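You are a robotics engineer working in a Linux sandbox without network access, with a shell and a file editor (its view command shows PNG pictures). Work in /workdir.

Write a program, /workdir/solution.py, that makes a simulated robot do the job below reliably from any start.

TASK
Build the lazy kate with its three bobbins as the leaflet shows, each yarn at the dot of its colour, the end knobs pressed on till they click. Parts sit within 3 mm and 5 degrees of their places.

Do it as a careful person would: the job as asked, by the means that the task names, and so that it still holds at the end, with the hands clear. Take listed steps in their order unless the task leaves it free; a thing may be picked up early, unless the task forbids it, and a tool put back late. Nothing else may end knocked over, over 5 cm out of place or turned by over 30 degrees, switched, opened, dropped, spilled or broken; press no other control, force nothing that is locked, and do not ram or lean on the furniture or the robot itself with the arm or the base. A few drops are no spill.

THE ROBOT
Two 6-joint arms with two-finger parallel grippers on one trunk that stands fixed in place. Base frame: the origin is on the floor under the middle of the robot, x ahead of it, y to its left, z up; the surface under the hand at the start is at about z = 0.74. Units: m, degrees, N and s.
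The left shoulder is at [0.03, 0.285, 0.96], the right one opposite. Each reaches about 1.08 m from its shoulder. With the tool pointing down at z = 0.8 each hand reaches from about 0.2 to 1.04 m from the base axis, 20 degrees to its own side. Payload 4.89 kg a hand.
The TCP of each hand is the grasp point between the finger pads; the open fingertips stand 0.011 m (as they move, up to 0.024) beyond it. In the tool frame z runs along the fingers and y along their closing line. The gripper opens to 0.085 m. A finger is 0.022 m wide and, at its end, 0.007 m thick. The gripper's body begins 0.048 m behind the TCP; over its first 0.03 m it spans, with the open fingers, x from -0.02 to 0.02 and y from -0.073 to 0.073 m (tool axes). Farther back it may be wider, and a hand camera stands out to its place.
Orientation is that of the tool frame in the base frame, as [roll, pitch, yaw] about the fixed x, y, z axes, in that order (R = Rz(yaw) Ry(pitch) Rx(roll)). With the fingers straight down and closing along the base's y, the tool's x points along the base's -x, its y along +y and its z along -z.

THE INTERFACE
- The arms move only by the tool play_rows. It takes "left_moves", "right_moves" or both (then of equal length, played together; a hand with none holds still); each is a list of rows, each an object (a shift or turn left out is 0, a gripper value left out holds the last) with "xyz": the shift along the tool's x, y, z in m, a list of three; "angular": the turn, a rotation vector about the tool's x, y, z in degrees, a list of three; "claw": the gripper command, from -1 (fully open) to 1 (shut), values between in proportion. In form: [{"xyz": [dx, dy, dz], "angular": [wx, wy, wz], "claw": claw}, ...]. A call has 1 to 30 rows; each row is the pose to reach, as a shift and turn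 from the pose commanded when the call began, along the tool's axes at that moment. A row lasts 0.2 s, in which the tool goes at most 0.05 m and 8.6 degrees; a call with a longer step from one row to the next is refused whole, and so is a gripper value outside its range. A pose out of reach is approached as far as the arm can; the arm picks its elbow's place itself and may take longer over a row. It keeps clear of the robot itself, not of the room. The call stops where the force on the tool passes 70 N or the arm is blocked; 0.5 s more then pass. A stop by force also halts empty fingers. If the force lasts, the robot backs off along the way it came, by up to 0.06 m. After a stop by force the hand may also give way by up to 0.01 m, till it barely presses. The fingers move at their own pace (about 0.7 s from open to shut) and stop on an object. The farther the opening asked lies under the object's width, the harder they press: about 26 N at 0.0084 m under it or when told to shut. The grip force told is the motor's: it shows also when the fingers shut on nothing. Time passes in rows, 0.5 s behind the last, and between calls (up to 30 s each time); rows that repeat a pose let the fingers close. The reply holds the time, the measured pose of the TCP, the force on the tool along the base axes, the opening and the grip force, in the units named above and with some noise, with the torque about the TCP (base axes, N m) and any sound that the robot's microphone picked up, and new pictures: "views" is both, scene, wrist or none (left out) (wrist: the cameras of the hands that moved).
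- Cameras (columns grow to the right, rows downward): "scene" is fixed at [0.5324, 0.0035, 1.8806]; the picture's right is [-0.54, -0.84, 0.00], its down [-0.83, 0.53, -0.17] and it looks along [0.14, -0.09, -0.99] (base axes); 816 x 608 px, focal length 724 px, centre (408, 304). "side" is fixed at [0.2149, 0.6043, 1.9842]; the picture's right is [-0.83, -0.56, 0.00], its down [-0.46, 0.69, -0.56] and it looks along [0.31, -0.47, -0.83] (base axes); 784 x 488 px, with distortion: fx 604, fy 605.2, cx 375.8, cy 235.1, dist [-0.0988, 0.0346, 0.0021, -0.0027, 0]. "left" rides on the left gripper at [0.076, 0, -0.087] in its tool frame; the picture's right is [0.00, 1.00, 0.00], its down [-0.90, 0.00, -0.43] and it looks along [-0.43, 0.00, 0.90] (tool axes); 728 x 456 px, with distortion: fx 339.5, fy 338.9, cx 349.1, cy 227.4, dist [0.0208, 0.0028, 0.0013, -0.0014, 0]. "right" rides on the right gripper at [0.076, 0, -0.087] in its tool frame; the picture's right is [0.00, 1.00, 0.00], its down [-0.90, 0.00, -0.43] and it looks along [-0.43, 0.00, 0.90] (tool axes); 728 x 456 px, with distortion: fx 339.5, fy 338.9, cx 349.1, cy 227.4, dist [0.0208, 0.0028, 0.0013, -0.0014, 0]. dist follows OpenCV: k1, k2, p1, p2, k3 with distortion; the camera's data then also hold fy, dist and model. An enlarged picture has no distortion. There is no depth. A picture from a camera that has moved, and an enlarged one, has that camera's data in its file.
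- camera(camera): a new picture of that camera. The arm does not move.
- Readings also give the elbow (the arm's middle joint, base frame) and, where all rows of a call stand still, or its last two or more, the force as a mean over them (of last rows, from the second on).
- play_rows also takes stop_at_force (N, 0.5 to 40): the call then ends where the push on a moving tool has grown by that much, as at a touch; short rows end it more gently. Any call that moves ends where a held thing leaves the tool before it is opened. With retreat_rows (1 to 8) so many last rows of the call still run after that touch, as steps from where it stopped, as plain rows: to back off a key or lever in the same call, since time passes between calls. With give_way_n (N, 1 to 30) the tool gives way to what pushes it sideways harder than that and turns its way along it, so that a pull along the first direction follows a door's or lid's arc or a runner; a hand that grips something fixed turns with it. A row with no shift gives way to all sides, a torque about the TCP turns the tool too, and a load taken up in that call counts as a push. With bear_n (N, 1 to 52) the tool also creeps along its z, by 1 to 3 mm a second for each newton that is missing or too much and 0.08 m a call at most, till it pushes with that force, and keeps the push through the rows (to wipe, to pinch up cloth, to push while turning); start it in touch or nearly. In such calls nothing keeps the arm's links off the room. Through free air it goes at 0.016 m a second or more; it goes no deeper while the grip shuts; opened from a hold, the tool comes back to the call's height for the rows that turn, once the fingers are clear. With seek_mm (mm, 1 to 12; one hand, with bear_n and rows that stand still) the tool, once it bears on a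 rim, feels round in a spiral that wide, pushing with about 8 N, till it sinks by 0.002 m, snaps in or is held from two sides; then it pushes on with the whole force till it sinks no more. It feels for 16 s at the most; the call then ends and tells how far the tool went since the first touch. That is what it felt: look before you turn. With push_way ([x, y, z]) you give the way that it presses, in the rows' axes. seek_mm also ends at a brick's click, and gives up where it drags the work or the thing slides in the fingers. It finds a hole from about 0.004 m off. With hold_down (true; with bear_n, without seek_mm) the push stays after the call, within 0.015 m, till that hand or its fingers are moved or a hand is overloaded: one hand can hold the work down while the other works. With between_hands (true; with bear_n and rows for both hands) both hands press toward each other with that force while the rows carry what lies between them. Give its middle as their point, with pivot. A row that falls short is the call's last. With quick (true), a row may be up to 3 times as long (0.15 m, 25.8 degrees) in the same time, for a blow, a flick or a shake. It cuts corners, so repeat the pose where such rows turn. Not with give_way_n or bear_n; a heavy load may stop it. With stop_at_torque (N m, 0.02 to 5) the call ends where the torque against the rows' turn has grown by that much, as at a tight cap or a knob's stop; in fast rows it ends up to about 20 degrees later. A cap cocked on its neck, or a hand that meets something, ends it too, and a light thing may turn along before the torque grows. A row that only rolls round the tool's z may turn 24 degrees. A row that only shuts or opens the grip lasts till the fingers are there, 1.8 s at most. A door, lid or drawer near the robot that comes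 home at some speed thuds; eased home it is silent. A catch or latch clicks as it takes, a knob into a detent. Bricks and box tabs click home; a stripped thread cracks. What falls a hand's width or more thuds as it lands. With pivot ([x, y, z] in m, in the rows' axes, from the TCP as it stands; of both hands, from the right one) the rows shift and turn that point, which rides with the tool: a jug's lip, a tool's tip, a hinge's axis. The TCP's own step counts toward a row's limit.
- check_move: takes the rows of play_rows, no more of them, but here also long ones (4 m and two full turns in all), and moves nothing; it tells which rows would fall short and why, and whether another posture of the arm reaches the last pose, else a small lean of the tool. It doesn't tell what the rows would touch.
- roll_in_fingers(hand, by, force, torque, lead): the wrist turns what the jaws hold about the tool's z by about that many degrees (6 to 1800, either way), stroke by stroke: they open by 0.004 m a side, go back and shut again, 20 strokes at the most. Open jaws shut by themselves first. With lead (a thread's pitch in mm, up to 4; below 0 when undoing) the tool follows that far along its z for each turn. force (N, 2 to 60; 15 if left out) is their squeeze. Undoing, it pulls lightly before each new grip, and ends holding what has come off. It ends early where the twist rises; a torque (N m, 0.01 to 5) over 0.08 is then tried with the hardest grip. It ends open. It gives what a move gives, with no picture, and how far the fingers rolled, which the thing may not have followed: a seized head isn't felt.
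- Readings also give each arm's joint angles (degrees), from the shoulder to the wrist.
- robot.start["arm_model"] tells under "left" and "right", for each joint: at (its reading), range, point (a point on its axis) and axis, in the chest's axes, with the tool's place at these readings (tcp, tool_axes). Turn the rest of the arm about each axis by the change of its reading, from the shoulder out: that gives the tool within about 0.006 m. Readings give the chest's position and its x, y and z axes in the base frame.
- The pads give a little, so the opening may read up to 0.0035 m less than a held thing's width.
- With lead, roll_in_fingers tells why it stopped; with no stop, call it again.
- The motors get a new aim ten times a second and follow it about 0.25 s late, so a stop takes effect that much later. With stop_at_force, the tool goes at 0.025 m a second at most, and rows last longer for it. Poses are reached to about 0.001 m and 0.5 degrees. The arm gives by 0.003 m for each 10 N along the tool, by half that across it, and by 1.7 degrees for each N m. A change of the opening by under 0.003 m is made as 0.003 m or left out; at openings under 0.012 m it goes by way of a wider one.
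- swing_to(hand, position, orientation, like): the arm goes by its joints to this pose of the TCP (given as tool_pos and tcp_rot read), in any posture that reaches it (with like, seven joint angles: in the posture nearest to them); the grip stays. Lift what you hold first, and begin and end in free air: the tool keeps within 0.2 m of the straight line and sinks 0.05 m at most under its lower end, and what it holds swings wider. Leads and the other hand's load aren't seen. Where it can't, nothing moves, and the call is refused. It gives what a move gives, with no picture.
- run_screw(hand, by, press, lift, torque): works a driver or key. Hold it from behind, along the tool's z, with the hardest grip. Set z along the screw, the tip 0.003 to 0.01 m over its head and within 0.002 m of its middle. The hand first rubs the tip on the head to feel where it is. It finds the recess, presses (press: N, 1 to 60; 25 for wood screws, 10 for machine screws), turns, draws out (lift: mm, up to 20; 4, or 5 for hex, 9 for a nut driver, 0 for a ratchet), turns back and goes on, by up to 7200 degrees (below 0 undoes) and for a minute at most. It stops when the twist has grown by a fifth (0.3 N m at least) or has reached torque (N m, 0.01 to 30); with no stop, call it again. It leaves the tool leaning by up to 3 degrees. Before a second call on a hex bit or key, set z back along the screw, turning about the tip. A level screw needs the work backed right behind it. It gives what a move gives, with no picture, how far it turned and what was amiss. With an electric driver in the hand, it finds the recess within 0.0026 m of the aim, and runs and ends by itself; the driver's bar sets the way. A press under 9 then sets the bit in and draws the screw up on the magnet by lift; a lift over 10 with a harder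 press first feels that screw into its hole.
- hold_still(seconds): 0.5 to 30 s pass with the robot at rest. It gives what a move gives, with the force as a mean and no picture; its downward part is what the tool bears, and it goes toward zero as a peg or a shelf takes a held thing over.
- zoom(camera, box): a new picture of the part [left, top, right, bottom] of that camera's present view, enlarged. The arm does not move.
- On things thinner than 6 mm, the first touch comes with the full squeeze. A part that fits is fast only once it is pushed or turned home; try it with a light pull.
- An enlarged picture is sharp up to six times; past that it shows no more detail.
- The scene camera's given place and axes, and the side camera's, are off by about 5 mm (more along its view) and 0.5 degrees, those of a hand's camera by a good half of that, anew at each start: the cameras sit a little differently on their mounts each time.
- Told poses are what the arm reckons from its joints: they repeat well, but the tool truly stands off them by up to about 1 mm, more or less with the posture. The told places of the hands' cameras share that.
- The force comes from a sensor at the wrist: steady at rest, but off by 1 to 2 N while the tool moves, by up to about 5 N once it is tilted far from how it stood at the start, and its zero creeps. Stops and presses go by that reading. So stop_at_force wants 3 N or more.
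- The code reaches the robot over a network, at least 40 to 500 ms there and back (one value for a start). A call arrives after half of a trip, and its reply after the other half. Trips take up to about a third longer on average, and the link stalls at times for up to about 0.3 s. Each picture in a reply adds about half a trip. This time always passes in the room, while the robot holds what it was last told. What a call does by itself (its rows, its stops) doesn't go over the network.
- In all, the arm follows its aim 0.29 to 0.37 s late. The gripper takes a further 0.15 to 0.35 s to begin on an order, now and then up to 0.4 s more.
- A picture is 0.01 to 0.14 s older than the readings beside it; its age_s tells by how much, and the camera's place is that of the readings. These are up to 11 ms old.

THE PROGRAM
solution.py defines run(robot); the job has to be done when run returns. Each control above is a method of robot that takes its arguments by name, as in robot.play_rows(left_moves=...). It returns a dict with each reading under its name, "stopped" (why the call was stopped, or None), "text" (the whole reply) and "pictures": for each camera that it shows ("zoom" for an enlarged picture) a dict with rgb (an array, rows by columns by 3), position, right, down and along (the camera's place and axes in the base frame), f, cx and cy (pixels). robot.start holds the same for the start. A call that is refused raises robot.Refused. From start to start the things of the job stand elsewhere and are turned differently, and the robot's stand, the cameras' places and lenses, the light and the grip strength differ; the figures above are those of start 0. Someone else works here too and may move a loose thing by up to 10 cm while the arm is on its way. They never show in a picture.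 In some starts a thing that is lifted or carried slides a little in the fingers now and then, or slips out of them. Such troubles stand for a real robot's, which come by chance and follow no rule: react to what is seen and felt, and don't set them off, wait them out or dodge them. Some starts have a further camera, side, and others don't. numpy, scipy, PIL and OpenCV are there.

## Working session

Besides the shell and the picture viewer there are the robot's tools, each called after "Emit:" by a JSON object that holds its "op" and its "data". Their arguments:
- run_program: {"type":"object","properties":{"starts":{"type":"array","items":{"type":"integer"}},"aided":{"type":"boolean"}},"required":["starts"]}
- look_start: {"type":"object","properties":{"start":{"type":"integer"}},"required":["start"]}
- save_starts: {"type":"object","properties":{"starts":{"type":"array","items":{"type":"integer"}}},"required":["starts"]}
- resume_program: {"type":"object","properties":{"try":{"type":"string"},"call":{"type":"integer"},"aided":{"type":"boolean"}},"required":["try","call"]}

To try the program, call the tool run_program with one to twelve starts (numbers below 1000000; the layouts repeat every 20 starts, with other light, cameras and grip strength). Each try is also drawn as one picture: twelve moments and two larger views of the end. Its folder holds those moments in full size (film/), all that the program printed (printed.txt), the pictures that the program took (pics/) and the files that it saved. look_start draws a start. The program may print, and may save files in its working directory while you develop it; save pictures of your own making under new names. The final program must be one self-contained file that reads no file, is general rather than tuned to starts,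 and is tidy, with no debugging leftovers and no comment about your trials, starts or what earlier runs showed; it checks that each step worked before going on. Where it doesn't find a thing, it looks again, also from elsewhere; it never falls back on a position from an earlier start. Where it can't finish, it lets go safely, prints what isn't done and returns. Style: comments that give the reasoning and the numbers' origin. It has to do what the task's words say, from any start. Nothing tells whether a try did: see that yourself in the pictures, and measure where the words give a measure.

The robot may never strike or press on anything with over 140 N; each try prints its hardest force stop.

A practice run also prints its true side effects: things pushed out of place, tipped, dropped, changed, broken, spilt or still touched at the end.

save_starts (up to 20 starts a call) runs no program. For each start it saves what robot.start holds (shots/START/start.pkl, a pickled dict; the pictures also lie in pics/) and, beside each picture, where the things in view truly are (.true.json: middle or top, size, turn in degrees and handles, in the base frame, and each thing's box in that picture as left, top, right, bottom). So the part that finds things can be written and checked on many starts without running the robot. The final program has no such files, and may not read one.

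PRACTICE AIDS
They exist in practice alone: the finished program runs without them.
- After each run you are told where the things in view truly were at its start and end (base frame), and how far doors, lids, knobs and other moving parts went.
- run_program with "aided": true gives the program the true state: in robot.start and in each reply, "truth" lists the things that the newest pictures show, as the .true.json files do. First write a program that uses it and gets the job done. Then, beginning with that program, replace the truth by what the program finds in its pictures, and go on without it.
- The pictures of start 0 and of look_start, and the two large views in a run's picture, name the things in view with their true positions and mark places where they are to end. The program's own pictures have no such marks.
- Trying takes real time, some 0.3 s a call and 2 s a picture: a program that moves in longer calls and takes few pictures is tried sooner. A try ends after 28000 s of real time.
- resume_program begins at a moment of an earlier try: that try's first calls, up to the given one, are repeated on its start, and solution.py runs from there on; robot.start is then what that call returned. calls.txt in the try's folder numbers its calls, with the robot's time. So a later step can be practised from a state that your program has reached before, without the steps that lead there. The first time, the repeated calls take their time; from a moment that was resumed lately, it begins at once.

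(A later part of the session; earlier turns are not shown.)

```bash
cd /workdir; wc -l src/*.py; cat src/a_head.py src/b_shapes.py src/z_log.py
```

```text
   89 src/a_head.py
  163 src/b_shapes.py
  221 src/c_view.py
  289 src/d_survey.py
  206 src/e_hand.py
  636 src/f_job.py
   77 src/z_log.py
 1681 total
import copy
import functools
import itertools

import cv2
import numpy as np
from scipy.optimize import least_squares
from scipy.spatial.transform import Rotation

MM = 0.001
UP = np.array([0.0, 0.0, 1.0])


class Setback(Exception):
    """A step went otherwise than planned. The job then looks round and tries again."""


# ---------------------------------------------------------------- geometry

def unit(v):
    v = np.asarray(v, float)
    return v / np.maximum(np.linalg.norm(v, axis=-1, keepdims=True), 1e-12)


def turn(axis, degrees):
    return Rotation.from_rotvec(unit(axis) * np.radians(degrees)).as_matrix()


def angle_between(a, b):
    return float(np.degrees(np.arccos(np.clip(unit(a) @ unit(b), -1, 1))))


def heading(v):
    return float(np.degrees(np.arctan2(v[1], v[0])))


def half_turn(degrees):
    """The same line's heading between -90 and 90."""
    return (degrees + 90) % 180 - 90


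def swing(a, b):
    """The smallest rotation that takes direction a to direction b."""
    axis = np.cross(a, b)
    if np.linalg.norm(axis) < 1e-9:
        axis = np.cross(a, [0.6, 0.8, 0.1])
    return turn(axis, angle_between(a, b))


def crossing(starts, throughs):
    """The point nearest to the lines that lead from each start through a second point."""
    ways = unit(np.subtract(throughs, starts))
    across = np.eye(3) - ways[:, :, None] * ways[:, None]
    return np.linalg.solve(across.sum(axis=0), np.einsum("nij,nj->i", across, starts))


class Pose:
    """A rigid placement: pose(points) maps the thing's own axes to the outer frame."""

    def __init__(self, p=(0, 0, 0), R=None):
        self.p = np.array(p, float)
        self.R = np.eye(3) if R is None else np.array(R, float)

    def __call__(self, points):
        return np.asarray(points, float) @ self.R.T + self.p

    def __mul__(self, other):
        return Pose(self(other.p), self.R @ other.R)

    def inverse(self):
        return Pose(-self.p @ self.R, self.R.T)

    def shifted(self, by):
        return Pose(self.p + by, self.R)

    def raised(self, by):
        return self.shifted(UP * by)

    def nudged(self, six):
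        """Shifted and turned (radians, about its own origin) along the outer axes."""
        return Pose(self.p + six[:3], Rotation.from_rotvec(six[3:]).as_matrix() @ self.R)

    def offset_to(self, other):
        """The six numbers that nudge this pose into the other."""
        return np.r_[other.p - self.p, Rotation.from_matrix(other.R @ self.R.T).as_rotvec()]

    @property
    def axis(self):
        return self.R[:, 2]


# ------------------------------------------------------------------ shapes
# A shape's origin is the middle of its top face and its z points up. All sizes
# are in mm, as measured in enlarged pictures of the parts.

def circle(radius, z, centre=(0, 0), count=48):
    """Points, tangents and outward directions round a level circle."""
    a = np.linspace(0, 2 * np.pi, count, endpoint=False)
    out = np.stack([np.cos(a), np.sin(a), 0 * a], 1)
    return radius * out + [centre[0], centre[1], z], np.cross(UP, out), out


def segment(a, b, spacing=4 * MM):
    count = max(2, int(np.linalg.norm(b - a) / spacing))
    along = (np.arange(count)[:, None] + 0.5) / count
    return a + along * (b - a), np.tile(unit(b - a), (count, 1))


def joined(curves):
    return np.concatenate([c[0] for c in curves]), np.concatenate([c[1] for c in curves])


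class Turned:
    """A round part, given by its (radius, height) profile from the top's middle outward and down."""

    def __init__(self, *profile, faint=(), smooth=(), sunk=()):
        self.sunk = sunk        # corners of the profile that the rim hides in a view from the side
        self.faint = faint      # corners that only a close look tells from their neighbours
        self.smooth = smooth    # rounded corners, which show only against what lies behind them
        self.profile = np.array(profile, float) * MM
        self.squash = np.ones(3)
        self.radius = self.profile[:, 0].max()
        self.height = -self.profile[:, 1].min()
        self.width = 2 * self.radius
        self.half = np.array([self.radius, self.radius, self.height / 2])
        self.middle = -self.half[2] * UP
        self.hull = np.concatenate([circle(r, z, count=16)[0] for r, z in self.profile])

    def outline(self, eye, fine):
        """Points and tangents of the edges that show from eye (in the part's own axes)."""
        steps = np.diff(self.profile, axis=0)
        normals = unit(np.stack([-steps[:, 1], steps[:, 0]], 1))
        curves = []
        for i, (r, z) in enumerate(self.profile):
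            end_on = unit(eye - z * UP)[2] * np.sign(z - self.middle[2]) > 0.35
            if r > 0 and (fine or i not in self.faint) and (end_on or i not in self.sunk):
                points, tangents, out = circle(r, z, count=int(np.clip(r / MM * 4, 16, 64)))
                facing = [np.sum((nr * out + nz * UP) * (eye - points), 1) > 0 for nr, nz in normals[max(i - 1, 0):i + 1]]
                shown = facing[0] ^ facing[-1] if i in self.smooth else facing[0] | facing[-1]
                curves.append((points[shown], tangents[shown]))
        for (r0, z0), (r1, z1), (nr, nz) in zip(self.profile, self.profile[1:], normals):
            # A wall's silhouette is where the line of sight grazes it.
            if nr > 0.5 and z0 - z1 > 2 * MM:
                cosine = (r0 + (z0 - eye[2]) * nz / nr) / max(np.hypot(*eye[:2]), 1e-6)
                for side in (-1, 1) if abs(cosine) < 1 else ():
                    a = np.arctan2(eye[1], eye[0]) + side * np.arccos(cosine)
                    out = np.array([np.cos(a), np.sin(a), 0])
                    curves.append(segment(r0 * out + z0 * UP, r1 * out + z1 * UP, max(2 * MM, (z0 - z1) / 20)))
        return [part * self.squash for part in joined(curves)]

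    def squashed(self, *by):
        other = copy.copy(self)
        other.squash = np.array(by, float)
        return other

    def distance(self, points):
        """Signed distance to the enclosing cylinder."""
        return outside([np.hypot(points[..., 0], points[..., 1]) - self.radius,
                        abs(points[..., 2] + self.height / 2) - self.height / 2])


class Board:
    """A box with circles (x, y, radius, z) marked on or bored into its top face."""

    def __init__(self, size, circles=(), middle_y=0, bevel=0):
        self.corner = (np.array(size, float) - bevel) * MM / 2      # an edge shows along the middle of its bevel
        self.half = np.array(size, float) * MM / 2
        self.middle = np.array([0, middle_y * MM, -self.half[2]])
        self.circles = np.array(circles, float).reshape(-1, 4) * MM
        self.width, self.height = 2 * self.half[1:]
        self.hull = self.middle + self.half * list(itertools.product((-1, 1), repeat=3))

    def outline(self, eye, fine):
        curves = []
        if eye[2] > 0:
            curves += [circle(r, z, (x, y), 24) for x, y, r, z in self.circles]
        for i, j in ((0, 1), (0, 2), (1, 2)):
            for si, sj in itertools.product((-1, 1), repeat=2):
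                if max(si * (eye - self.middle)[i] - self.half[i], sj * (eye - self.middle)[j] - self.half[j]) > 0:
                    at, along = np.zeros(3), np.zeros(3)
                    at[[i, j]] = si * self.corner[i], sj * self.corner[j]
                    along[3 - i - j] = self.corner[3 - i - j]
                    curves.append(segment(self.middle + at - along, self.middle + at + along, 8 * MM))
        return joined(curves)

    def distance(self, points):
        return outside(np.moveaxis(abs(points - self.middle) - self.half, -1, 0))


def outside(gaps):
    gaps = np.asarray(gaps)
    return np.linalg.norm(np.maximum(gaps, 0), axis=0) + np.minimum(gaps.max(axis=0), 0)


def two_ended(height, *profile, **corners):
    """A round part that is the same either way up, from the upper half of its profile."""
    last = 2 * len(profile) - 1
    return Turned(*profile, *[(r, -height - z) for r, z in reversed(profile)],
                  **{kind: which + tuple(last - i for i in which) for kind, which in corners.items()})


def ring(radius, height):
    """A disc with 0.8 mm chamfers, whose 8.6 mm bore has a 1 mm lead-in."""
    return two_ended(height, (4.3, -1), (5.3, 0), (radius - 0.8, 0), (radius, -0.8), faint=(1, 2), sunk=(0,))


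def rod_top(length):
    """So much (m) of a rod from its thin end down."""
    shaft = [(3, -25), (4, -25.5), (4, -length / MM)] if length > 26 * MM else [(3, -length / MM)]
    return Turned((0, 0), (1.8, 0), (3, -3), *shaft)


PLACES = np.array([[-95, 0, 0], [0, 0, 0], [95, 0, 0]]) * MM     # the base's holes, 6 mm off its centre line
DOTS = PLACES + [0, -42.1 * MM, 0]
SOCKETS = np.array([[-35, 75, 0], [20, 75, 0], [75, 75, 0]]) * MM    # where the thick tray holds the rods
HOLE_DEPTH = 21 * MM
SOCKET_DEPTH = 22 * MM

BASE = Board((290, 100, 32), [c for x in (-95, 0, 95) for c in ((x, 0, 4.15, -1), (x, -42.1, 9, 0.1))], -6, 0.8)
BAR = Board((240, 26, 12), [(x, 0, 3.3, 0) for x in (-95, 0, 95)], bevel=0.8)
THICK_TRAY = Board((270, 220, 28), bevel=0.8)
THIN_TRAY = Board((260, 260, 12), bevel=0.8)
TABLE = Board((2000, 3000, 40))       # more than the hands reach
LEAFLET = Board((420, 300, 4))
LEAFLET_LEAN = 60
ROD = Turned((0, 0), (1.8, 0), (3, -3), (3, -25), (4, -25.5), (4, -151), (3, -152), (0, -152))
ROD_HEAD = Turned((0, 0), (1.8, 0), (3, -3), (3, -6), smooth=(2, 3))
WASHER = ring(15, 9)
WHORL = ring(28, 14)
FLANGE = ring(28, 10)
CORE = two_ended(70, (3.8, 0), (5.25, 0), (6.25, -2.4), (16.8, -1.5), (19, -0.8), (21.2, -3),
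                 faint=(1,), smooth=(4, 5), sunk=(0, 1, 2, 3))
KNOB = Turned((0, 0), (9, -1.8), (11.5, -6.8), (11.5, -18.9), (7.9, -22), (4.2, -22), (3, -21), smooth=(2,), sunk=(5, 6))
DISCS = WASHER, WHORL, FLANGE

YARNS = ("red", "yellow", "blue")
PARTS = {"rod": ROD, "washer": WASHER, "whorl": WHORL, "flange": FLANGE, "bar": BAR, "knob": KNOB,
         **{yarn + " core": CORE for yarn in YARNS}}
SHAPES = {"table": TABLE, "base": BASE, "thick tray": THICK_TRAY, "thin tray": THIN_TRAY, "leaflet": LEAFLET, **PARTS}


class Thing:
    def __init__(self, name, pose, score=1.0):
        self.name, self.pose, self.score = name, pose, score
        self.kind = name.split()[-1]
        self.shape = SHAPES[name]
        self.middle = pose(self.shape.middle)
        self.hull = pose(self.shape.hull)
        self.lies = angle_between(pose.axis, UP) > 60 and self.shape not in DISCS

    def distance(self, points):
        return self.shape.distance(self.pose.inverse()(points))
import sys,time,traceback
np.set_printoptions(precision=4,suppress=True,linewidth=200)
_F=open('log.txt','w')
def LOG(*a): print(*a,file=_F,flush=True)
_move=Hand.move
def move(h,*t,**o):
    try: return _move(h,*t,**o)
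    finally:
        r=h.reply;extra=[l for l in r['text'].split('\n') if not l.startswith(('left','right','chest','time'))]
        LOG('  ',h.side[0],r['time'],sys._getframe(1).f_code.co_name,np.round(t[-1].p,4),'e',np.round((h.pose.p-t[-1].p)*1000,1),np.degrees(t[-1].offset_to(h.pose)[3:]).round(1),'F',r[h.side+'_force'],'w',h.opening,{k:v for k,v in o.items() if k!='step'} or '',[e[:160] for e in extra] or '')
Hand.move=move
_fit=fit
def fit(views,shape,poses,shifts,step,doubt):
    t0=time.process_time();poses=list(poses);p,s=_fit(views,shape,poses,shifts,step,doubt);g=poses[len(poses)//2]
    if sys._getframe(1).f_code.co_name!='fitted' or sys._getframe(1).f_locals['odds']>0.88: LOG('    fit',sys._getframe(1).f_code.co_name,f'{s:.2f}',p.p,'d',((p.p-g.p)*1000).round(1),'lean',np.degrees(p.axis[:2]).round(1),f'n{len(poses)} {time.process_time()-t0:.1f}s')
    return p,s
def _wrap(name,after=None):
    f=getattr(Job,name)
    def g(self,*a):
        if not after: LOG('==',name,[x for x in a if isinstance(x,(str,int))])
        try: r=f(self,*a)
        except Setback as e: LOG('!!',name,e);raise
        if after: LOG('   ',name,after(self,r,*a))
        return r
    setattr(Job,name,g)
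def _things(s,*a): return ' | '.join(f"{t.name} {t.middle.round(3)} {t.score:.2f}{' L' if t.lies else ''}" for t in s.table.things())
for n in('add','press','put_down','hand_over'):_wrap(n)
_wrap('prepare',lambda s,r:(s.yarns,s.table.level,_things(s)));_wrap('look_round',lambda s,r,*a:_things(s))
_wrap('calibrate',lambda s,r,h:(h.mount.p*1000,Rotation.from_matrix(h.mount.R).as_rotvec(degrees=True),s.table.base.p,heading(s.table.base.R[:,0])))
_wrap('options',lambda s,r,h,t,p:f'{h.side} yaw {heading(-r[0][2].R[:,0]):.0f} lean {angle_between(r[0][2].axis,-UP):.0f} rating {r[0][0]:.1f} gap {r[0][1]*1000:.1f}')
_wrap('gauge',lambda s,r,h:f'{(h.load.pose.p*1000).round(1)} {np.degrees(h.load.pose.axis[:2]).round(1)} yaw {heading(h.load.pose.R[:,0]):.1f}')
_wrap('gauge_rod',lambda s,r,h:f'{(h.load.pose.p*1000).round(1)}')
_wrap('pick',lambda s,h,n,p:f'{(h.load.pose.p*1000).round(1)} {np.degrees(h.load.pose.axis[:2]).round(1)}')
_wrap('lower',lambda s,r,h,e,d,*a:f'depth {(e.p[2]-h.pose.p[2])*1000:.1f} of {d*1000:.1f} off {((e(h.load.foot)-h.pose(h.load.foot))[:2]*1000).round(1)}')
import pickle
_LOOKS=[]
_look=Hand.look
class _Spy:
    def __init__(s,r):
        s._r=r;s.truth=None;s.n=0
        if 'left' not in r.start.get('pictures',{}) or 'right' not in r.start['pictures']:
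            P={k:r.camera(camera=k)['pictures'][k] for k in('left','right')};s.start={**r.hold_still(seconds=0.5),'pictures':P}
    def __getattr__(s,k):
        v=getattr(s._r,k)
        if k in('start','Refused') or not callable(v): return v
        def f(**a):
            s.n+=1;r=v(**a)
            if k in('zoom','camera'): s.truth=r.get('truth');s.pic={q:w for q,w in list(r['pictures'].values())[0].items() if q!='rgb'}
            return r
        return f
def look(h,*a,**k):
    v=_look(h,*a,**k);who=sys._getframe(1).f_code.co_name
    _LOOKS.append(dict(who=who,n=h.robot.n,side=h.side,pose=(h.pose.p,h.pose.R),opening=h.opening,mount=(h.mount.p,h.mount.R),pic=h.robot.pic,truth=h.robot.truth,load=h.load and (h.load.name,h.load.pose.p,h.load.pose.R)))
    LOG('    look',who,'call',h.robot.n)
    T=h.robot.truth
    if T and who.startswith('gauge'):
        T=T['things'] if isinstance(T,dict) else T;m=h.carried().middle
        for t in T:
            if np.linalg.norm(np.array(t['centre'])-m)<0.04: LOG('    TRUTH',t['name'],'d',((np.array(t['centre'])-m)@h.pose.R*1000).round(1),'tilt',t.get('tilt'))
    return v
Hand.look=look
_run=run
def run(robot):
    try: _run(_Spy(robot))
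    except Exception: LOG(traceback.format_exc());raise
    finally: pickle.dump(_LOOKS,open('looks.pkl','wb'))
ATTEMPTS=6

_burden=Hand.burden
def burden(h):
    r=_burden(h);LOG('    burden',r);return r
Hand.burden=burden
_wrap('locate',lambda s,r,*a:f'{r.name} {r.middle} axis {r.pose.axis.round(2)}')
_wrap('locate_lying_rod',lambda s,r,*a:f'{r.name} {r.middle} axis {r.pose.axis.round(2)}')
_streak=streak
def streak(v,r):
    e,t=_streak(v,r);LOG('    streak',e.round(4).tolist(),np.round(t,2));return e,t
```

```bash
cd /workdir; cat src/c_view.py src/d_survey.py
```

```text
# ------------------------------------------------------------------ seeing

class View:
    """A picture with its camera. mount corrects the told camera pose."""

    def __init__(self, picture, mount=Pose()):
        self.rgb = np.ascontiguousarray(picture["rgb"], np.float32)
        axes = np.array([picture["right"], picture["down"], picture["along"]], float).T
        self.told = Pose(picture["position"], Rotation.from_matrix(axes).as_matrix())
        self.camera = self.told * mount
        self.focal = np.array([picture["f"], picture.get("fy", picture["f"])], float)
        self.centre = np.array([picture["cx"], picture["cy"]], float) - 0.5     # told from the first pixel's corner
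        self.dist = picture.get("dist")
        self.size = np.array(self.rgb.shape[1::-1])
        self.blockers = []      # (shape, pose) of what may hide the thing looked at
        self._blurred = {}

    def project(self, points, camera=None):
        camera = camera or self.camera
        q = (np.asarray(points, float) - camera.p) @ camera.R
        depth = np.maximum(q[..., 2], 1e-3)
        x, y = np.clip(q[..., 0] / depth, -2, 2), np.clip(q[..., 1] / depth, -2, 2)
        if self.dist is not None:
            k1, k2, p1, p2, k3 = self.dist
            r = x * x + y * y
            gain = 1 + r * (k1 + r * (k2 + r * k3))
            x, y = x * gain + 2 * p1 * x * y + p2 * (r + 2 * x * x), y * gain + p1 * (r + 2 * y * y) + 2 * p2 * x * y
        return np.stack([x, y], -1) * self.focal + self.centre

    def contains(self, pixels, margin=3):
        return np.all((pixels >= margin) & (pixels <= self.size - 1 - margin), axis=-1)

    def pixel_size(self, point):
        return float((point - self.camera.p) @ self.camera.axis / self.focal[0])

    def at_height(self, point, z):
        """Where the line of sight through point (or each of several) meets the level z."""
        ray = point - self.camera.p
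        return self.camera.p + ray * (z - self.camera.p[2]) / ray[..., 2:]

    def hidden(self, points, blockers=None):
        """Whether a blocker (taken as its enclosing box) lies between the camera and each point."""
        hidden = np.zeros(points.shape[:-1], bool)
        for shape, pose in self.blockers if blockers is None else blockers:
            back = pose.inverse()
            eye = back(self.camera.p) - shape.middle
            rays = back(points) - shape.middle - eye + 1e-12
            a, b = (-shape.half - eye) / rays, (shape.half - eye) / rays
            enter, leave = np.minimum(a, b).max(-1), np.maximum(a, b).min(-1)
            hidden |= (enter < leave) & (enter < 1) & (leave > 0)
        return hidden

    def change_since(self, before):
        """The picture divided by an earlier one from the same place, so that only what has changed has edges."""
        change = copy.copy(self)
        change.rgb, change._blurred = 125 * (self.rgb + DARK) / (before.rgb + DARK) - DARK, {}
        return change

    def blurred(self, sigma):
        if sigma not in self._blurred:
            self._blurred[sigma] = cv2.GaussianBlur(self.rgb, (0, 0), sigma) + DARK
        return self._blurred[sigma]

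    @staticmethod
    def sample(image, pixels):
        flat = np.asarray(pixels, np.float32).reshape(-1, 2)
        padded = np.pad(flat, ((0, -len(flat) % 1024), (0, 0))).reshape(-1, 1024, 2)
        values = cv2.remap(image, padded, None, cv2.INTER_LINEAR, borderMode=cv2.BORDER_REPLICATE)
        return values.reshape(-1, *image.shape[2:])[:len(flat)].reshape(*pixels.shape[:-1], *image.shape[2:])

    def edges_of(self, shape, pose):
        """The shape's visible edge points (own axes), their pixels and their normals in the picture."""
        points, tangents = shape.outline(pose.inverse()(self.camera.p), self.pixel_size(pose.p) < FINE_PIXEL)
        pixels = self.project(pose(points))
        along = unit(self.project(pose(points + tangents * 1e-4)) - pixels)
        keep = self.contains(pixels) & ~self.hidden(pose(points))
        return points[keep], pixels[keep], along[keep][:, ::-1] * [1, -1]

    def scores(self, shape, pose, shifts, sigma):
        """How well the picture's edges follow the outline (0 to 1), for each shift of the pose."""
        points, _, normals = self.edges_of(shape, pose)
        if len(points) < 8:
            return np.zeros(len(shifts))
        thin = slice(None, None, 1 + len(points) // 160)
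        points, normals = points[thin], normals[thin]
        pixels = self.project(pose(points) + shifts[:, None])
        image = self.blurred(sigma)

        def step(way):
            return np.linalg.norm(np.log(self.sample(image, pixels + way * sigma) / self.sample(image, pixels - way * sigma)), axis=-1)

        across, along = step(normals), step(normals[:, ::-1] * [1, -1])
        # Texture and crossing edges change the picture along the outline too, and so earn nothing.
        return np.mean((across - along) / (across + along + EDGE_STEP) * self.contains(pixels), axis=1)

    def match(self, shape, pose, reach, sigma):
        """For each outline point the nearest clear edge within reach pixels across it, with a weight."""
        points, pixels, normals = self.edges_of(shape, pose)
        if len(points) == 0:
            return points, pixels, normals, np.zeros(0)
        offsets = np.arange(-reach - 1.5, reach + 1.6, 0.5)
        line = pixels[:, None] + offsets[:, None] * normals[:, None]
        side = normals[:, None, ::-1] * [1, -1]
        profile = sum(self.sample(self.blurred(sigma), line + side * k * sigma) for k in (-1.5, 0, 1.5)) / 3
        profile /= profile.mean(axis=1, keepdims=True)      # an edge counts alike in light and shade
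        slope = np.linalg.norm(profile[:, 4:] - profile[:, :-4], axis=-1) * sigma
        left, middle, right = slope[:, :-2], slope[:, 1:-1], slope[:, 2:]
        offsets = offsets[3:-3]
        clear = (middle >= left) & (middle > right)
        strength = clear * middle ** 2 / (middle ** 2 + EDGE_STEP ** 2)
        best = np.arange(len(points)), np.argmax(strength * np.exp(-(offsets / reach) ** 2), axis=1)
        fine = 0.25 * (left[best] - right[best]) / np.minimum(left[best] - 2 * middle[best] + right[best], -1e-9)
        return points, pixels + (offsets[best[1]] + np.clip(fine, -0.5, 0.5))[:, None] * normals, normals, strength[best]


DARK = 25               # added to a picture, so that grain in the dark is no large relative change
EDGE_STEP = 0.08        # a relative change of colour well above the grain: about 5 % in each channel
FINE_PIXEL = 0.22 * MM  # with pixels under this, both edges of a 0.8 mm chamfer show apart


def grid(span, step, axes=((1, 0, 0), (0, 1, 0))):
    """All shifts up to span (one for all, or one for each axis) along the axes."""
    ticks = [np.arange(-int(s / step), int(s / step) + 1) * step for s in np.broadcast_to(span, len(axes))]
    return np.stack(np.meshgrid(*ticks), -1).reshape(-1, len(axes)) @ np.array(axes, float)


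def search(views, shape, poses, shifts, step):
    """The best of the poses under the best of the shifts, which lie step apart; and its score."""
    best = None
    for pose in poses:
        score = np.mean([view.scores(shape, pose, shifts, round(max(0.7, 0.6 * step / view.pixel_size(pose.p)), 1))
                         for view in views], axis=0)
        if best is None or score.max() > best[1]:
            best = pose.shifted(shifts[score.argmax()]), float(score.max())
    return best


def misfit(view, matches, pose, camera=None):
    points, pixels, normals, _ = matches
    return np.sum((view.project(pose(points), camera) - pixels) * normals, axis=1)


def refine(views, shape, pose, doubt, reaches=(4, 3, 2, 1.5, 1.5), prior=None):
    """Fit the outline to the edges. doubt: how far (3 x m, 3 x degrees) the prior pose may be off.

    Returns the pose and the share of its outline that lies on edges."""
    prior = prior or pose
    doubt = np.array(doubt, float) * np.repeat([1, np.radians(1)], 3) + 1e-7
    share = 0.0
    for reach in reaches:
        matches = [view.match(shape, pose, reach, max(0.7, reach / 4)) for view in views]
        clear = np.concatenate([m[3] for m in matches])
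        if len(clear) < 8:
            return pose, 0.0

        def errors(trial):
            return np.concatenate([misfit(view, m, trial) for view, m in zip(views, matches)])

        for _ in range(3):
            error = errors(pose)
            slopes = np.stack([(errors(pose.nudged(d * 1e-5)) - error) / 1e-5 for d in np.eye(6)], 1) * doubt
            # Neighbouring points err together, so each counts as if it were good to 2 pixels only.
            weight = clear / (1 + (3 * error / reach) ** 2) / 2 ** 2
            off = prior.offset_to(pose) / doubt
            pose = pose.nudged(-doubt * np.linalg.solve(slopes.T * weight @ slopes + np.eye(6), slopes.T @ (weight * error) + off))
        pixel = np.concatenate([np.full(len(m[3]), view.pixel_size(pose.p)) for view, m in zip(views, matches)])
        share = float(np.mean(clear * (abs(errors(pose)) < np.maximum(1, 0.25 * MM / pixel))))
    return pose, share


def agreement(views, shape, pose):
    """The outline's score in the view that bears it out least, on a scale (0.25 mm) that is alike for all fits."""
    return float(min(view.scores(shape, pose, np.zeros((1, 3)), round(max(0.8, 0.25 * MM / view.pixel_size(pose.p)), 1))[0]
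                     for view in views))


def fit(views, shape, poses, shifts, step, doubt):
    """Search, then refine. Returns the pose and its agreement with the pictures."""
    pose, _ = search(views, shape, poses, shifts, step)
    reach = max(3, 1.2 * step / min(view.pixel_size(pose.p) for view in views))
    pose, _ = refine(views, shape, pose, doubt, np.geomspace(reach, 1.5, 5).round(1))
    return pose, agreement(views, shape, pose)


def tint_of(rgb):
    """Log red/green, log blue/green and log brightness."""
    log = np.log(rgb + 6)       # lifted, so that grain in the dark is no colour
    return np.stack([log[..., 0] - log[..., 1], log[..., 2] - log[..., 1], log.mean(-1)], -1)


def streak(view, rod):
    """A lying rod's two ends, seen on the level of its guessed middle, and how thick each of them looks.

    Its flanks mirror the ground, so it has no outline to fit. But its back differs from what lies 6 mm to either side."""
    lengthwise, sideways, best = np.arange(-115, 116) * MM, np.arange(-60, 61) * MM / 2, None
    for by in np.arange(-9, 9.1, 0.5):
        along, across, _ = turn(UP, heading(rod.pose.axis) + by).T
        points = rod.middle + lengthwise[:, None, None] * along + sideways[:, None] * across
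        strip = tint_of(view.sample(view.blurred(1), view.project(points))) * [1, 1, 0.4]      # shade counts less than colour
        ridge = np.maximum(0, np.sum((strip[:, 12:-12] - strip[:, :-24]) * (strip[:, 12:-12] - strip[:, 24:]), axis=-1))
        # The rod is the run along which a narrow band gains the most over a middling value.
        gain = np.cumsum(cv2.blur(ridge / (ridge + EDGE_STEP ** 2), (7, 1)) - 0.4, axis=0)
        run = gain - np.minimum.accumulate(gain)
        if best is None or run.max() > best[0]:
            last, column = np.unravel_index(run.argmax(), run.shape)
            first = gain[:last + 1, column].argmin()
            best = run.max(), points[[first, last], column + 12], strip[first:last, column:column + 25]
    _, ends, strip = best
    if len(strip) < 100:
        raise Setback("the rod is not where it was")

    def thickness(rows):
        """Across the thin end, the shaft's pattern shows at three quarters of its width."""
        end, shaft, ticks = np.median(rows[10:22], axis=0), np.median(rows[30:42], axis=0), np.arange(-12, 13)
        thin, thick = [min(np.sum(np.diff(end.T - [np.interp(ticks / scale + shift, ticks, channel) for channel in shaft.T]) ** 2)
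                           for shift in np.arange(-1.5, 1.6, 0.25)) for scale in (0.75, 1)]
        return np.log(thin / thick)

    return ends, [thickness(strip), thickness(strip[::-1])]


# --------------------------------------------------------------- surveying

# Tints are (log red/green, log blue/green, log brightness) less the table's own, which takes
# out each camera's colour cast and exposure. Mean and spread, as sampled from pictures.
TINTS = {
    "table": ((0, 0, 0), (0.05, 0.07, 0.25)),
    "shadow": ((0.03, 0, -0.6), (0.06, 0.09, 0.25)),
    "teal": ((-0.33, 0.38, -0.05), (0.06, 0.07, 0.25)),
    "cherry": ((0.22, -0.11, -0.05), (0.07, 0.1, 0.25)),
    "walnut": ((0.14, 0.08, -0.38), (0.07, 0.09, 0.2)),
    "maple": ((-0.09, 0.08, 0.35), (0.05, 0.07, 0.15)),
    "black": ((-0.2, 0.33, -0.85), (0.12, 0.1, 0.25)),
    "white": ((-0.22, 0.34, 0.5), (0.07, 0.08, 0.2)),
    "red": ((1.05, 0.37, -0.65), (0.3, 0.15, 0.35)),
    "yellow": ((-0.03, -1.0, -0.2), (0.1, 0.3, 0.35)),
    "blue": ((-0.75, 1.05, -0.45), (0.18, 0.22, 0.35)),
}
COLOURS = {"base": "cherry", "bar": "cherry", "thick tray": "teal", "thin tray": "teal", "washer": "black",
           "whorl": "walnut", "flange": "maple", "knob": "white", "rod": "steel", **{yarn + " core": yarn for yarn in YARNS}}

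TABLE_LEVEL = 0.74          # as the task tells; measured again on the base
PLAUSIBLE = 0.1             # the score from which a patch is worth a closer look; parts in plain view have 0.3 to 0.6
CELL = 2.5 * MM
CELLS = np.stack(np.meshgrid(np.arange(0.36, 1.12, CELL), np.arange(-0.72, 0.7, CELL),
                             TABLE_LEVEL + 0.025, indexing="ij"), -1)[:, :, 0]      # all that the hands reach


def grown(mask, cells):
    return cv2.dilate(mask.astype(np.uint8), cv2.getStructuringElement(cv2.MORPH_ELLIPSE, (2 * cells + 1,) * 2)) > 0


def stencil(mask):
    """Weights that give 1 for a patch of just this shape: colour inside counts for it, colour round it against."""
    rim = grown(mask, 4) & ~grown(mask, 1)
    return (mask / max(mask.sum(), 1) - 0.6 * rim / max(rim.sum(), 1)).astype(np.float32)


class Chart:
    """A picture redrawn as a plan of the table, with each cell's chance of having each colour."""

    def __init__(self, view):
        self.view = view
        self.pixels = view.project(CELLS)
        self.seen = view.contains(self.pixels) & ~view.hidden(CELLS)
        tints = tint_of(view.sample(cv2.GaussianBlur(view.rgb, (0, 0), 0.7), self.pixels))
        warm = tints[self.seen & (tints[..., 1] < -0.2)][::7]
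        table = np.median(warm, axis=0) if len(warm) else np.zeros(3)
        for _ in range(8):      # the table's tint is the commonest of the warm ones
            weight = np.exp(-np.sum(((warm - table) / TINTS["table"][1]) ** 2, -1) / 2) + 1e-12
            table = weight @ warm / weight.sum() if len(warm) else table
        odds = {name: (1 + np.sum(((tints - table - mean) / spread) ** 2, -1) / 6) ** -4.5
                for name, (mean, spread) in TINTS.items()}
        total = sum(odds.values()) + 1e-3       # with a little left for "none of these"
        self.chance = {name: (odd / total * self.seen).astype(np.float32) for name, odd in odds.items()}
        # A lying rod mirrors the ceiling. That makes a thin bluish-bright streak in the colour of what it lies on.
        blue = np.log(view.sample(view.blurred(0.7), self.pixels)[..., 2])
        ground = sum(self.chance[name] for name in ("table", "shadow", "teal", "cherry"))
        bright = cv2.morphologyEx(blue, cv2.MORPH_TOPHAT, np.ones((5, 5))) / 0.2
        gap = cv2.morphologyEx(ground, cv2.MORPH_BLACKHAT, np.ones((9, 9)), borderValue=0)
        self.chance["steel"] = np.clip(bright, 0, 1) * np.clip(gap, 0, 1)

    def cell_of(self, points):
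        """The (row, column) behind or in front of which the camera sees each point."""
        return (self.view.at_height(points, CELLS[0, 0, 2]) - CELLS[0, 0])[..., :2] / CELL

    def cover(self, thing, corner, size):
        """Which cells of a window the thing covers in the picture."""
        hull = cv2.convexHull(((self.cell_of(thing.hull) - corner)[:, ::-1] * 16).astype(np.int32))
        return cv2.fillPoly(np.zeros(size, np.uint8), [hull], 255, cv2.LINE_AA, shift=4) > 200

    def erase(self, thing, margin=2, colours=None):
        covered = grown(self.cover(thing, 0, self.seen.shape), margin)
        for colour in colours or self.chance:
            self.chance[colour][covered] = 0

    def overlay(self, thing, slack):
        """The thing shifted by up to slack cells so that it covers its colour best, scored by that."""
        cells = self.cell_of(thing.hull)
        corner = cells.min(0).astype(int) - 5
        size = cells.max(0).astype(int) + 6 - corner
        rows, columns = [np.clip(np.arange(c - slack, c + s + slack), 0, n - 1) for c, s, n in zip(corner, size, self.seen.shape)]
        fill = cv2.matchTemplate(self.chance[COLOURS[thing.name]][np.ix_(rows, columns)],
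                                 stencil(self.cover(thing, corner, size)), cv2.TM_CCORR)
        shift = (np.array(np.unravel_index(fill.argmax(), fill.shape)) - slack) * CELL
        return Thing(thing.name, thing.pose.shifted([*shift, 0]), float(fill.max()))

    def peaks(self, name, count):
        """Up to count places (point, heading, score) where a patch has this thing's colour and footprint."""
        shape = SHAPES[name]
        cells = int(np.linalg.norm(shape.half) / CELL) + 5
        ticks = np.arange(-cells, cells + 1) * CELL
        around = np.stack(np.meshgrid(ticks, ticks, 0, indexing="ij"), -1)[:, :, 0]
        headings = np.arange(0, 180, 3 if shape is ROD else 5 if isinstance(shape, Board) else 180)
        fills = []
        for yaw in headings:
            footprint = shape.distance(around @ (lying(yaw) if shape is ROD else turn(UP, yaw)) + shape.middle) < 0
            fills.append(cv2.filter2D(self.chance[COLOURS[name]], -1, stencil(footprint), borderType=cv2.BORDER_CONSTANT))
        fill, best = np.max(fills, axis=0), np.argmax(fills, axis=0)
        found = []
        while len(found) < count and fill.max() > 0.15:
            at = np.unravel_index(fill.argmax(), fill.shape)
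            found.append((CELLS[at], headings[best[at]], float(fill[at])))
            fill[np.linalg.norm(CELLS - CELLS[at], axis=-1) < 0.9 * max(shape.width, shape.height)] = 0
        return found

    def leaflet(self, level):
        """The leaflet stands behind the work, on the near edge of the largest white patch."""
        white = (self.chance["white"] > 0.5) & (CELLS[..., 0] > 0.7)
        count, labels, stats, _ = cv2.connectedComponentsWithStats(
            cv2.morphologyEx(white.astype(np.uint8), cv2.MORPH_CLOSE, np.ones((3, 3))))
        if count < 2 or stats[1:, cv2.CC_STAT_AREA].max() * CELL ** 2 < 0.004:
            return None
        patch = CELLS[labels == 1 + stats[1:, cv2.CC_STAT_AREA].argmax()]
        hull = cv2.approxPolyDP(cv2.convexHull(patch[:, :2].astype(np.float32)), 5 * MM, True)[:, 0]
        near = np.argmin(np.roll(hull, -1, axis=0)[:, 1] - hull[:, 1])      # the hull runs anticlockwise
        left, right = [self.view.at_height(np.r_[hull[i % len(hull)], patch[0, 2]], level) for i in (near, near + 1)]
        R = turn(UP, heading(right - left)) @ turn([1, 0, 0], LEAFLET_LEAN)
        return Thing("leaflet", Pose((left + right) / 2 + R[:, 1] * LEAFLET.half[1], R))


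def resting(shape, R, point, floor):
    """The pose of orientation R that has the shape's middle over point and its lowest part on floor."""
    if isinstance(shape, Board):
        drop = abs(R[2]) @ shape.half
    else:
        drop = abs(R[2, 2]) * shape.half[2] + np.hypot(*R[2, :2]) * shape.radius
    return Pose(np.r_[point[:2], floor + drop] - R @ shape.middle, R)


def lying(yaw):
    """On its side, with its top toward yaw."""
    return turn(UP, yaw) @ turn([0, 1, 0], 90)


def distinct(things, least):
    """Those of the things that score more than least and do not overlap a better one, the best first."""
    kept = []
    for thing in sorted(things, key=lambda thing: -thing.score):
        if thing.score > least and all(other.distance(thing.middle) > 3 * MM for other in kept):
            kept.append(thing)
    return kept


class Table:
    """What is known to stand where."""

    def __init__(self):
        self.level = TABLE_LEVEL
        self.base = None
        self.leaflet = None
        self.trays = []
        self.loose = []
        self.visited = []       # the loose things that a hand has gone to in vain
        self.built = {}         # (name, place): pose in the base's axes

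    def kate(self):
        return [Thing("base", self.base)] + [Thing(name, self.base * pose) for (name, _), pose in self.built.items()]

    def things(self):
        return self.kate() + self.trays + self.loose + [Thing("table", Pose(self.level * UP))] + [self.leaflet] * bool(self.leaflet)

    def floors(self, point, doubt):
        """The levels on which a thing that is within doubt of point may rest."""
        levels, on_table = [], True
        for board in self.trays + ([Thing("base", self.base)] if self.base else []):
            gap = outside(abs(board.pose.inverse()(point) - board.shape.middle)[:2] - board.shape.half[:2])
            levels += [self.level + board.shape.height] * int(gap < doubt)
            on_table &= gap > -doubt
        return levels + [self.level] * int(on_table)

    def missing(self, name):
        return (1 if name == "bar" or name.endswith("core") else 3) - sum(built == name for built, _ in self.built)

    def add(self, thing, place):
        self.built[thing.name, place] = self.base.inverse() * thing.pose
        self.loose = [other for other in self.loose if self.missing(other.name) and thing.distance(other.middle) > 0]

    def visit(self, name):
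        """Take the likeliest such part off the list. Each visit in vain halves a place's chance."""
        def chance(thing):
            return thing.score / 2 ** sum(old.name == name and old.distance(thing.middle) < 5 * MM for old in self.visited)

        thing = max([thing for thing in self.loose if thing.name == name], key=chance, default=None)
        if thing:
            self.loose.remove(thing)
            self.visited.append(thing)
        return thing

    def find(self, chart, name, count, least=PLAUSIBLE):
        """The best count patches of this thing's colour whose edges fit its shape too."""
        view, shape, found = chart.view, SHAPES[name], []
        for point, yaw, _ in chart.peaks(name, count + 2):
            if isinstance(shape, Board):
                turns = [turn(UP, yaw + by + half) for by in (-3, -1.5, 0, 1.5, 3) for half in (0, 180)[:1 + (shape is BASE)]]
            else:
                turns = [np.eye(3)] + [lying(yaw) for yaw in range(0, 180, 12) if shape is CORE]
            loose = shape not in (BASE, THICK_TRAY, THIN_TRAY)
            guesses = []
            for R, floor in itertools.product(turns, self.floors(point, 40 * MM) if loose else [self.level]):
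                middle = view.at_height(point, resting(shape, R, point, floor)(shape.middle)[2])
                guess = chart.overlay(Thing(name, resting(shape, R, middle, floor)), 8)
                guess.score -= 0.2 * (loose and floor not in self.floors(guess.middle, 2 * MM))
                guesses.append(guess)
            fill = max(guess.score for guess in guesses)
            step = max(MM, view.pixel_size(point))
            pose, score = search([view], shape, [g.pose for g in guesses if g.score > fill - 0.06], grid(5 * MM, step), step)
            pose, _ = refine([view], shape, pose, [2 * MM, 2 * MM, 0, 0, 0, 4], (2, 1.5, 1.5))
            found.append(Thing(name, pose, score * fill))
        return distinct(found, least)[:count]

    def find_rods(self, chart):
        """Lying rods show as streaks. Standing, they have no colour of their own: the tray's sockets say where to look
        for them, and as the tray looks alike when turned half round, the edges seen there say on which side first."""
        view, shape, rods = chart.view, rod_top(ROD.height - SOCKET_DEPTH), []
        for point, yaw, score in chart.peaks("rod", self.missing("rod")):
            floor = max(self.floors(point, 0), default=self.level)
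            if score > 0.3:
                rods.append(Thing("rod", resting(ROD, lying(yaw), view.at_height(point, floor + ROD.radius), floor), score))
        if len(rods) == self.missing("rod"):
            return rods
        for tray, half in itertools.product([tray for tray in self.trays if tray.shape is THICK_TRAY], (0, 180)):
            poses = [Pose(socket + UP * shape.height) for socket in (tray.pose * Pose(R=turn(UP, half)))(SOCKETS)]
            step = view.pixel_size(poses[0].p) / 2
            scores = [search([view], shape, [pose], grid(3 * MM, step), step)[1] for pose in poses]
            rods += [Thing("rod", pose, (2 * score + max(scores)) / 3) for pose, score in zip(poses, scores)]
        return rods

    def find_propped(self, view, name):
        """A fallen disc often ends leaning on a board's side, shaded and foreshortened. Its outline is sought along all sides."""
        shape, found = SHAPES[name], []
        for board, side, tilt in itertools.product(self.trays + self.kate()[:1], range(4), np.radians(range(35, 90, 5))):
            # Its rim stands on the table, and its underside or its upper rim touches the board.
            rim = min(board.shape.height / np.tan(tilt), shape.width * np.cos(tilt))
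            out = rim - shape.radius * np.cos(tilt) + shape.height / 2 * np.sin(tilt)
            if out > 0:     # or it would tip onto the board
                frame, (across, along) = board.pose * Pose(board.shape.middle, turn(UP, 90 * side)), np.roll(board.shape.half[:2], side)
                pose = resting(shape, frame.R @ turn([0, 1, 0], np.degrees(tilt)), frame([across + out, 0, 0]), self.level)
                step = view.pixel_size(pose.p)
                found.append(Thing(name, *search([view], shape, [pose], grid([2 * step, along], step, frame.R.T[:2]), step)))
        return distinct(found, 0.27)        # other changes score up to 0.25

    def find_base(self, chart):
        """Take the chart's word for the base where that is unknown or no longer fits its known place."""
        step = chart.view.pixel_size(CELLS[150, 280])

        def score(pose):
            return search([chart.view], BASE, [pose], grid(4 * MM, step), step)[1]

        for found in self.find(chart, "base", 1, 0 if self.built else PLAUSIBLE):       # the bobbins cover much of its colour
            if self.base is None:
                self.base = found.pose
            elif np.linalg.norm(found.middle - self.base(BASE.middle)) > 8 * MM and score(found.pose) > score(self.base):
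                R = found.pose.R @ turn(UP, 0 if found.pose.R[:, 0] @ self.base.R[:, 0] > 0 else 180)
                self.base = resting(BASE, R, found.middle, self.level)

    def free_spots(self, near):
        """Points between the trays and the base, where there is surely table, the nearest first."""
        corners = np.concatenate([thing.hull[:, :2] for thing in self.trays + self.kate()[:1]])
        outline = cv2.convexHull(corners.astype(np.float32))
        spots = [spot for spot in CELLS[::8, ::8].reshape(-1, 3) if cv2.pointPolygonTest(outline, tuple(spot[:2]), True) > 35 * MM]
        return sorted(spots, key=lambda spot: np.linalg.norm(spot[:2] - near))

    def survey(self, chart):
        """Replace what is known by what the chart shows, as far as it sees."""
        def out_of_sight(things):
            return [thing for thing in things if not chart.view.contains(chart.view.project(thing.middle), 20)]

        self.trays, self.loose = out_of_sight(self.trays), out_of_sight(self.loose)
        self.leaflet = chart.leaflet(self.level) or self.leaflet
        self.supplement(chart, PARTS)

    def supplement(self, chart, names):
        """Add the trays and the named parts, where the chart shows one that is not yet known."""
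        self.leaflet = self.leaflet or chart.leaflet(self.level)
        if self.leaflet:
            chart.erase(self.leaflet, 4)
        for name in ("thick tray", "thin tray"):
            if all(tray.name != name for tray in self.trays):
                self.trays += self.find(chart, name, 1)
        base, *built = self.kate()
        chart.erase(base, colours=["cherry"])
        for thing in built:
            chart.erase(thing)
        for name in filter(self.missing, names):
            known = [thing for thing in self.loose if thing.name == name]
            found = self.find_rods(chart) if name == "rod" else self.find(chart, name, self.missing(name))
            self.loose += [thing for thing in found if all(other.distance(thing.middle) > 10 * MM for other in known)]
```

```bash
cd /workdir; cat src/e_hand.py; for s in 200 201 203 208; do echo == $s; cat runs/030_start$s/printed.txt; tail -n 3 runs/030_start$s/calls.txt | cut -c1-200; done
```

```text
# ------------------------------------------------------------------ moving

FULL_OPEN = 85 * MM
CAMERA_AT = np.array([76, 0, -87]) * MM     # the hand camera in the tool frame
FAST = 45 * MM                              # a row's length in free air; 50 mm are allowed
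STRETCH = 0.79                              # from the second joint to the fourth; 0.817 with a straight elbow (arm_model)


def pointing_down(yaw, lean=0):
    """At yaw 0 the fingers close along y and the camera is on the robot's side. A lean above 0 lifts that side."""
    return turn(UP, yaw) @ turn([0, 1, 0], lean) @ np.diag([-1.0, 1.0, -1.0])


def camera_on(point, R, distance, off):
    """The tool pose of orientation R whose camera sees point from distance, off degrees from the tool's z."""
    ray = np.array([-np.sin(np.radians(off)), 0, np.cos(np.radians(off))])
    return Pose(point - R @ (CAMERA_AT + distance * ray), R)


def tip_reach(opening):
    """How far the fingertips stand beyond the TCP: they ride on 57 mm links, 11 mm out when open, 24 when shut."""
    return 0.024 - 0.057 + np.sqrt(0.057 ** 2 - (opening / 2 - 0.006) ** 2)


@functools.lru_cache(maxsize=None)
def gripper(millimetres):
    """The gripper at this opening, as boxes (the camera's first) and as points on them, in the tool frame.

    The spans (mm) are the task's figures, filled in from pictures of the hand."""
    gap, tip = millimetres / 2, tip_reach(millimetres * MM) / MM
    spans = [((62, 100), (-14, 14), (-118, -80)), ((-56, -31), (-18, 18), (-124, -80)),
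             ((-42, 42), (-42, 42), (-300, -95)), ((-20, 20), (-73, 73), (-100, -48))]
    for side in (-1, 1):
        spans += [((-11, 11), (side * gap, side * (gap + 7.5)), (tip - 38, tip)),
                  ((-9, 9), (side * (gap + 7.5), side * (gap + 15)), (tip - 42, tip - 6)),
                  ((-18, 18), (side * gap, side * (gap + 38)), (tip - 65, tip - 41))]
    boxes, points = [], []
    for span in np.sort(spans):
        size = np.ptp(span, axis=1)
        boxes.append((Board(size), Pose(np.r_[span[:2].mean(axis=1), span[2, 1]] * MM)))
        lattice = np.array(list(itertools.product(*[np.linspace(*ends, min(8, 2 + int(s / 6))) for ends, s in zip(span, size)])))
        points.append(lattice[np.any(np.isclose(lattice[..., None], span), axis=(1, 2))] * MM)
    return boxes, np.concatenate(points)


def clearance(tool, opening, things):
    """The least gap between the gripper, on its way straight down to this pose, and those things that reach up to it."""
    boxes, points = gripper(round(opening / MM))
    points, gaps, hulls = tool(points), [], []
    for thing in things:
        top = thing.hull[:, 2].max()
        rises = np.arange(0, top - points[:, 2].min() - 1.5 * MM, 8 * MM)[:, None, None] * UP      # heights are good to 1.5 mm
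        if len(rises):
            gaps.append(thing.distance(points[points[:, 2] < top + 10 * MM] + rises).min())
            hulls += list(tool.inverse()(thing.hull - rises))
    return min(gaps + [box.distance(np.concatenate(hulls) - at.p).min() for box, at in boxes]) if gaps else 1.0


class Load(Thing):
    """A thing in the fingers, placed in the tool frame."""

    def __init__(self, name, pose):
        super().__init__(name, pose)
        self.foot = pose(-self.shape.height * UP)
        self.tilt = angle_between(pose.axis, -UP)

    @classmethod
    def taken(cls, thing, tool):
        """The flat pads centre the thing, and square it to their closing line."""
        pose = tool.inverse() * thing.pose
        axis = unit(pose.axis * [1, 0, 1])
        R = np.column_stack([np.cross([0, 1, 0], axis), [0, 1, 0], axis])
        return cls(thing.name, Pose(pose(thing.shape.middle) * [1, 0, 1] - R @ thing.shape.middle, R))

    def upright(self, yaw):
        """The tool's orientation, about yaw, in which the load stands upright."""
        R = pointing_down(yaw)
        return swing(R @ self.pose.axis, UP) @ R

    def level(self, yaw):
        """The tool's orientation, about yaw, in which the load lies level."""
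        R = pointing_down(yaw)
        return swing(R @ self.pose.axis, R @ self.pose.axis * [1, 1, 0]) @ R

    def over(self, point, yaw):
        """The tool's pose in which the load stands upright with its lower end at point."""
        R = self.upright(yaw)
        return Pose(point - R @ self.foot, R)


class Hand:
    def __init__(self, robot, side):
        self.robot, self.side = robot, side
        self.outward = 1 if side == "left" else -1
        self.shoulder = np.array([0.06, 0.42 * self.outward, 0.96])     # where the first two joints' axes cross
        self.clicks = 0
        self.read(robot.start)
        self.aim = self.pose        # the commanded pose, from which rows are reckoned
        self.lens = View(robot.start["pictures"][side])
        self.eye = self.pose.inverse() * self.lens.told
        self.mount = Pose()
        self.load = None

    def read(self, reply):
        self.reply = reply
        self.pose = Pose(reply[self.side + "_tool_pos"],
                         Rotation.from_euler("xyz", reply[self.side + "_tcp_rot"], degrees=True).as_matrix())
        self.opening = reply[self.side + "_width"]
        self.clicks += sum(line.startswith("heard") and ("snap" in line or "click" in line) for line in reply["text"].splitlines())

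    def rows_to(self, targets, step):
        """Poses that lead from the aim through the targets, 8 degrees and a step (one, or one a target) apart at most."""
        poses, last = [], self.aim
        for target, step in zip(targets, np.broadcast_to(step, len(targets))):
            six = last.offset_to(target)
            count = int(np.ceil(max(np.linalg.norm(six[:3]) / step, np.degrees(np.linalg.norm(six[3:])) / 8, 1e-6)))
            poses += [last.nudged(six * k / count) for k in range(1, count + 1)]
            last = target
        return poses

    def row(self, pose):
        relative = self.aim.inverse() * pose
        return {"xyz": relative.p.tolist(), "angular": Rotation.from_matrix(relative.R).as_rotvec(degrees=True).tolist()}

    def move(self, *targets, step=FAST, opening=None, **feel):
        """Go through the targets, and come to rest. With options to feel its way by, the move may end early."""
        poses = self.rows_to(targets, step)
        poses += poses[-1:] * (not feel)
        for first in range(0, len(poses), 30):
            part = poses[first:first + 30]
            rows = [self.row(pose) for pose in part]
            if opening is not None:
                rows[0]["claw"] = float(np.clip(1 - 2 * opening / FULL_OPEN, -1, 1))
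            self.read(self.robot.play_rows(**{self.side + "_moves": rows}, **feel))
            self.aim = part[-1]
            if self.reply["stopped"]:
                break
        # The arm's own aim shifts unseen where it stops or falls short, so ours is drawn toward the readings.
        error = self.aim.offset_to(self.pose)
        astray = self.reply["stopped"] or np.linalg.norm(error[:3]) > 8 * MM or np.linalg.norm(error[3:]) > np.radians(2)
        self.aim = self.pose if astray else self.aim.nudged(0.4 * error)
        if self.load and not self.grips(self.load.shape):
            lost, self.load = self.load, None
            raise Setback(f"the {lost.name} has left the fingers")
        if astray and not feel:
            raise Setback(f"the {self.side} arm did not arrive: {self.reply['stopped']}")

    def grips(self, shape):
        """Whether the opening fits the shape; pads and rubber give by a few millimetres."""
        return -2.5 * MM < shape.width - self.opening < (10 * MM if shape is WASHER else 4 * MM)

    def burden(self):
        """At rest: the upward force on the tool, and the torque about the fingers' closing line."""
        self.read(self.robot.hold_still(seconds=0.6))
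        return np.array([self.reply[self.side + "_force"][2], self.reply[self.side + "_wrist_torque"] @ self.pose.R[:, 1]])

    def line_up(self, target, point, within):
        """Steer out what joint friction leaves between a point of the tool and its place in target.

        The tool sinks 2 mm with each correction, so that no joint has to reverse for the way down."""
        for _ in range(4):
            error = (self.pose * Pose(point)).offset_to(target * Pose(point)) * [1, 1, 0, 1, 1, 1]
            if np.linalg.norm(error[:2]) < within and abs(error[5]) < within / 0.1:
                break
            self.move((self.aim * Pose(point)).nudged(0.7 * error).raised(-2 * MM) * Pose(-point))

    def overreach(self, pose):
        """By how much the arm would be stretched too far. The lengths are those of arm_model.

        The arm folds in an upright plane that passes 134 mm outside the wrist, and the 100 mm link
        between its fourth joint and the wrist lies in that plane, square to the tool."""
        wrist = pose([0, 0, -0.242]) - self.shoulder
        ahead = np.sqrt(max(wrist[0] ** 2 + wrist[1] ** 2 - 0.134 ** 2, 1e-6))
        way = turn(UP, heading(wrist) + self.outward * np.degrees(np.arctan2(0.134, ahead)))[:, 0]
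        link = 0.1 * unit([-pose.axis[2], pose.axis @ way])
        return max(0, ahead - link[0] - np.sqrt(max(STRETCH ** 2 - (wrist[2] - link[1]) ** 2, 0)))

    def within_reach(self, pose):
        """The pose, drawn in level toward the shoulder as far as need be."""
        return pose.shifted(unit((self.shoulder - pose([0, 0, -0.242])) * [1, 1, 0]) * self.overreach(pose))

    def reaches(self, pose):
        return self.overreach(pose) < 30 * MM and "fall short" not in self.robot.check_move(**{self.side + "_moves": [self.row(pose)]})["text"]

    def carried(self):
        return Thing(self.load.name, self.pose * self.load.pose)

    def look(self, points=None, margin=0, at_load=False):
        """A picture: the whole view, or the part round these points, at most six times enlarged."""
        if points is None:
            picture = self.robot.camera(camera=self.side)["pictures"][self.side]
        else:
            camera = self.pose * self.eye * self.mount
            ways = np.vstack([camera.R.T[:2], -camera.R.T[:2]])
            pixels = self.lens.project(np.reshape(points, (-1, 1, 3)) + margin * ways, camera).reshape(-1, 2)
            pixels = np.clip(pixels, 0, self.lens.size)
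            half = self.lens.size * np.clip(np.max(np.ptp(pixels, axis=0) / self.lens.size), 1 / 6, 0.98) / 2
            middle = np.clip((pixels.min(0) + pixels.max(0)) / 2, half, self.lens.size - half)
            picture = self.robot.zoom(camera=self.side, box=np.r_[middle - half, middle + half].tolist())["pictures"]["zoom"]
        view = View(picture, self.mount)
        view.blockers = [(box, self.pose * at) for box, at in gripper(round(self.opening / MM))[0][4 if at_load else 1:]]
        if self.load and not at_load:
            view.blockers.append((self.load.shape, self.carried().pose))
        return view
== 200
24 45.4 s zoom
25 49.7 s play_rows
26 49.8 s camera
== 201
24 50.8 s zoom
25 54.4 s play_rows
26 54.7 s camera
== 203
24 52.0 s zoom
25 61.6 s play_rows
26 62.0 s camera
== 208
24 49.4 s zoom
25 54.0 s play_rows
26 54.1 s camera
```

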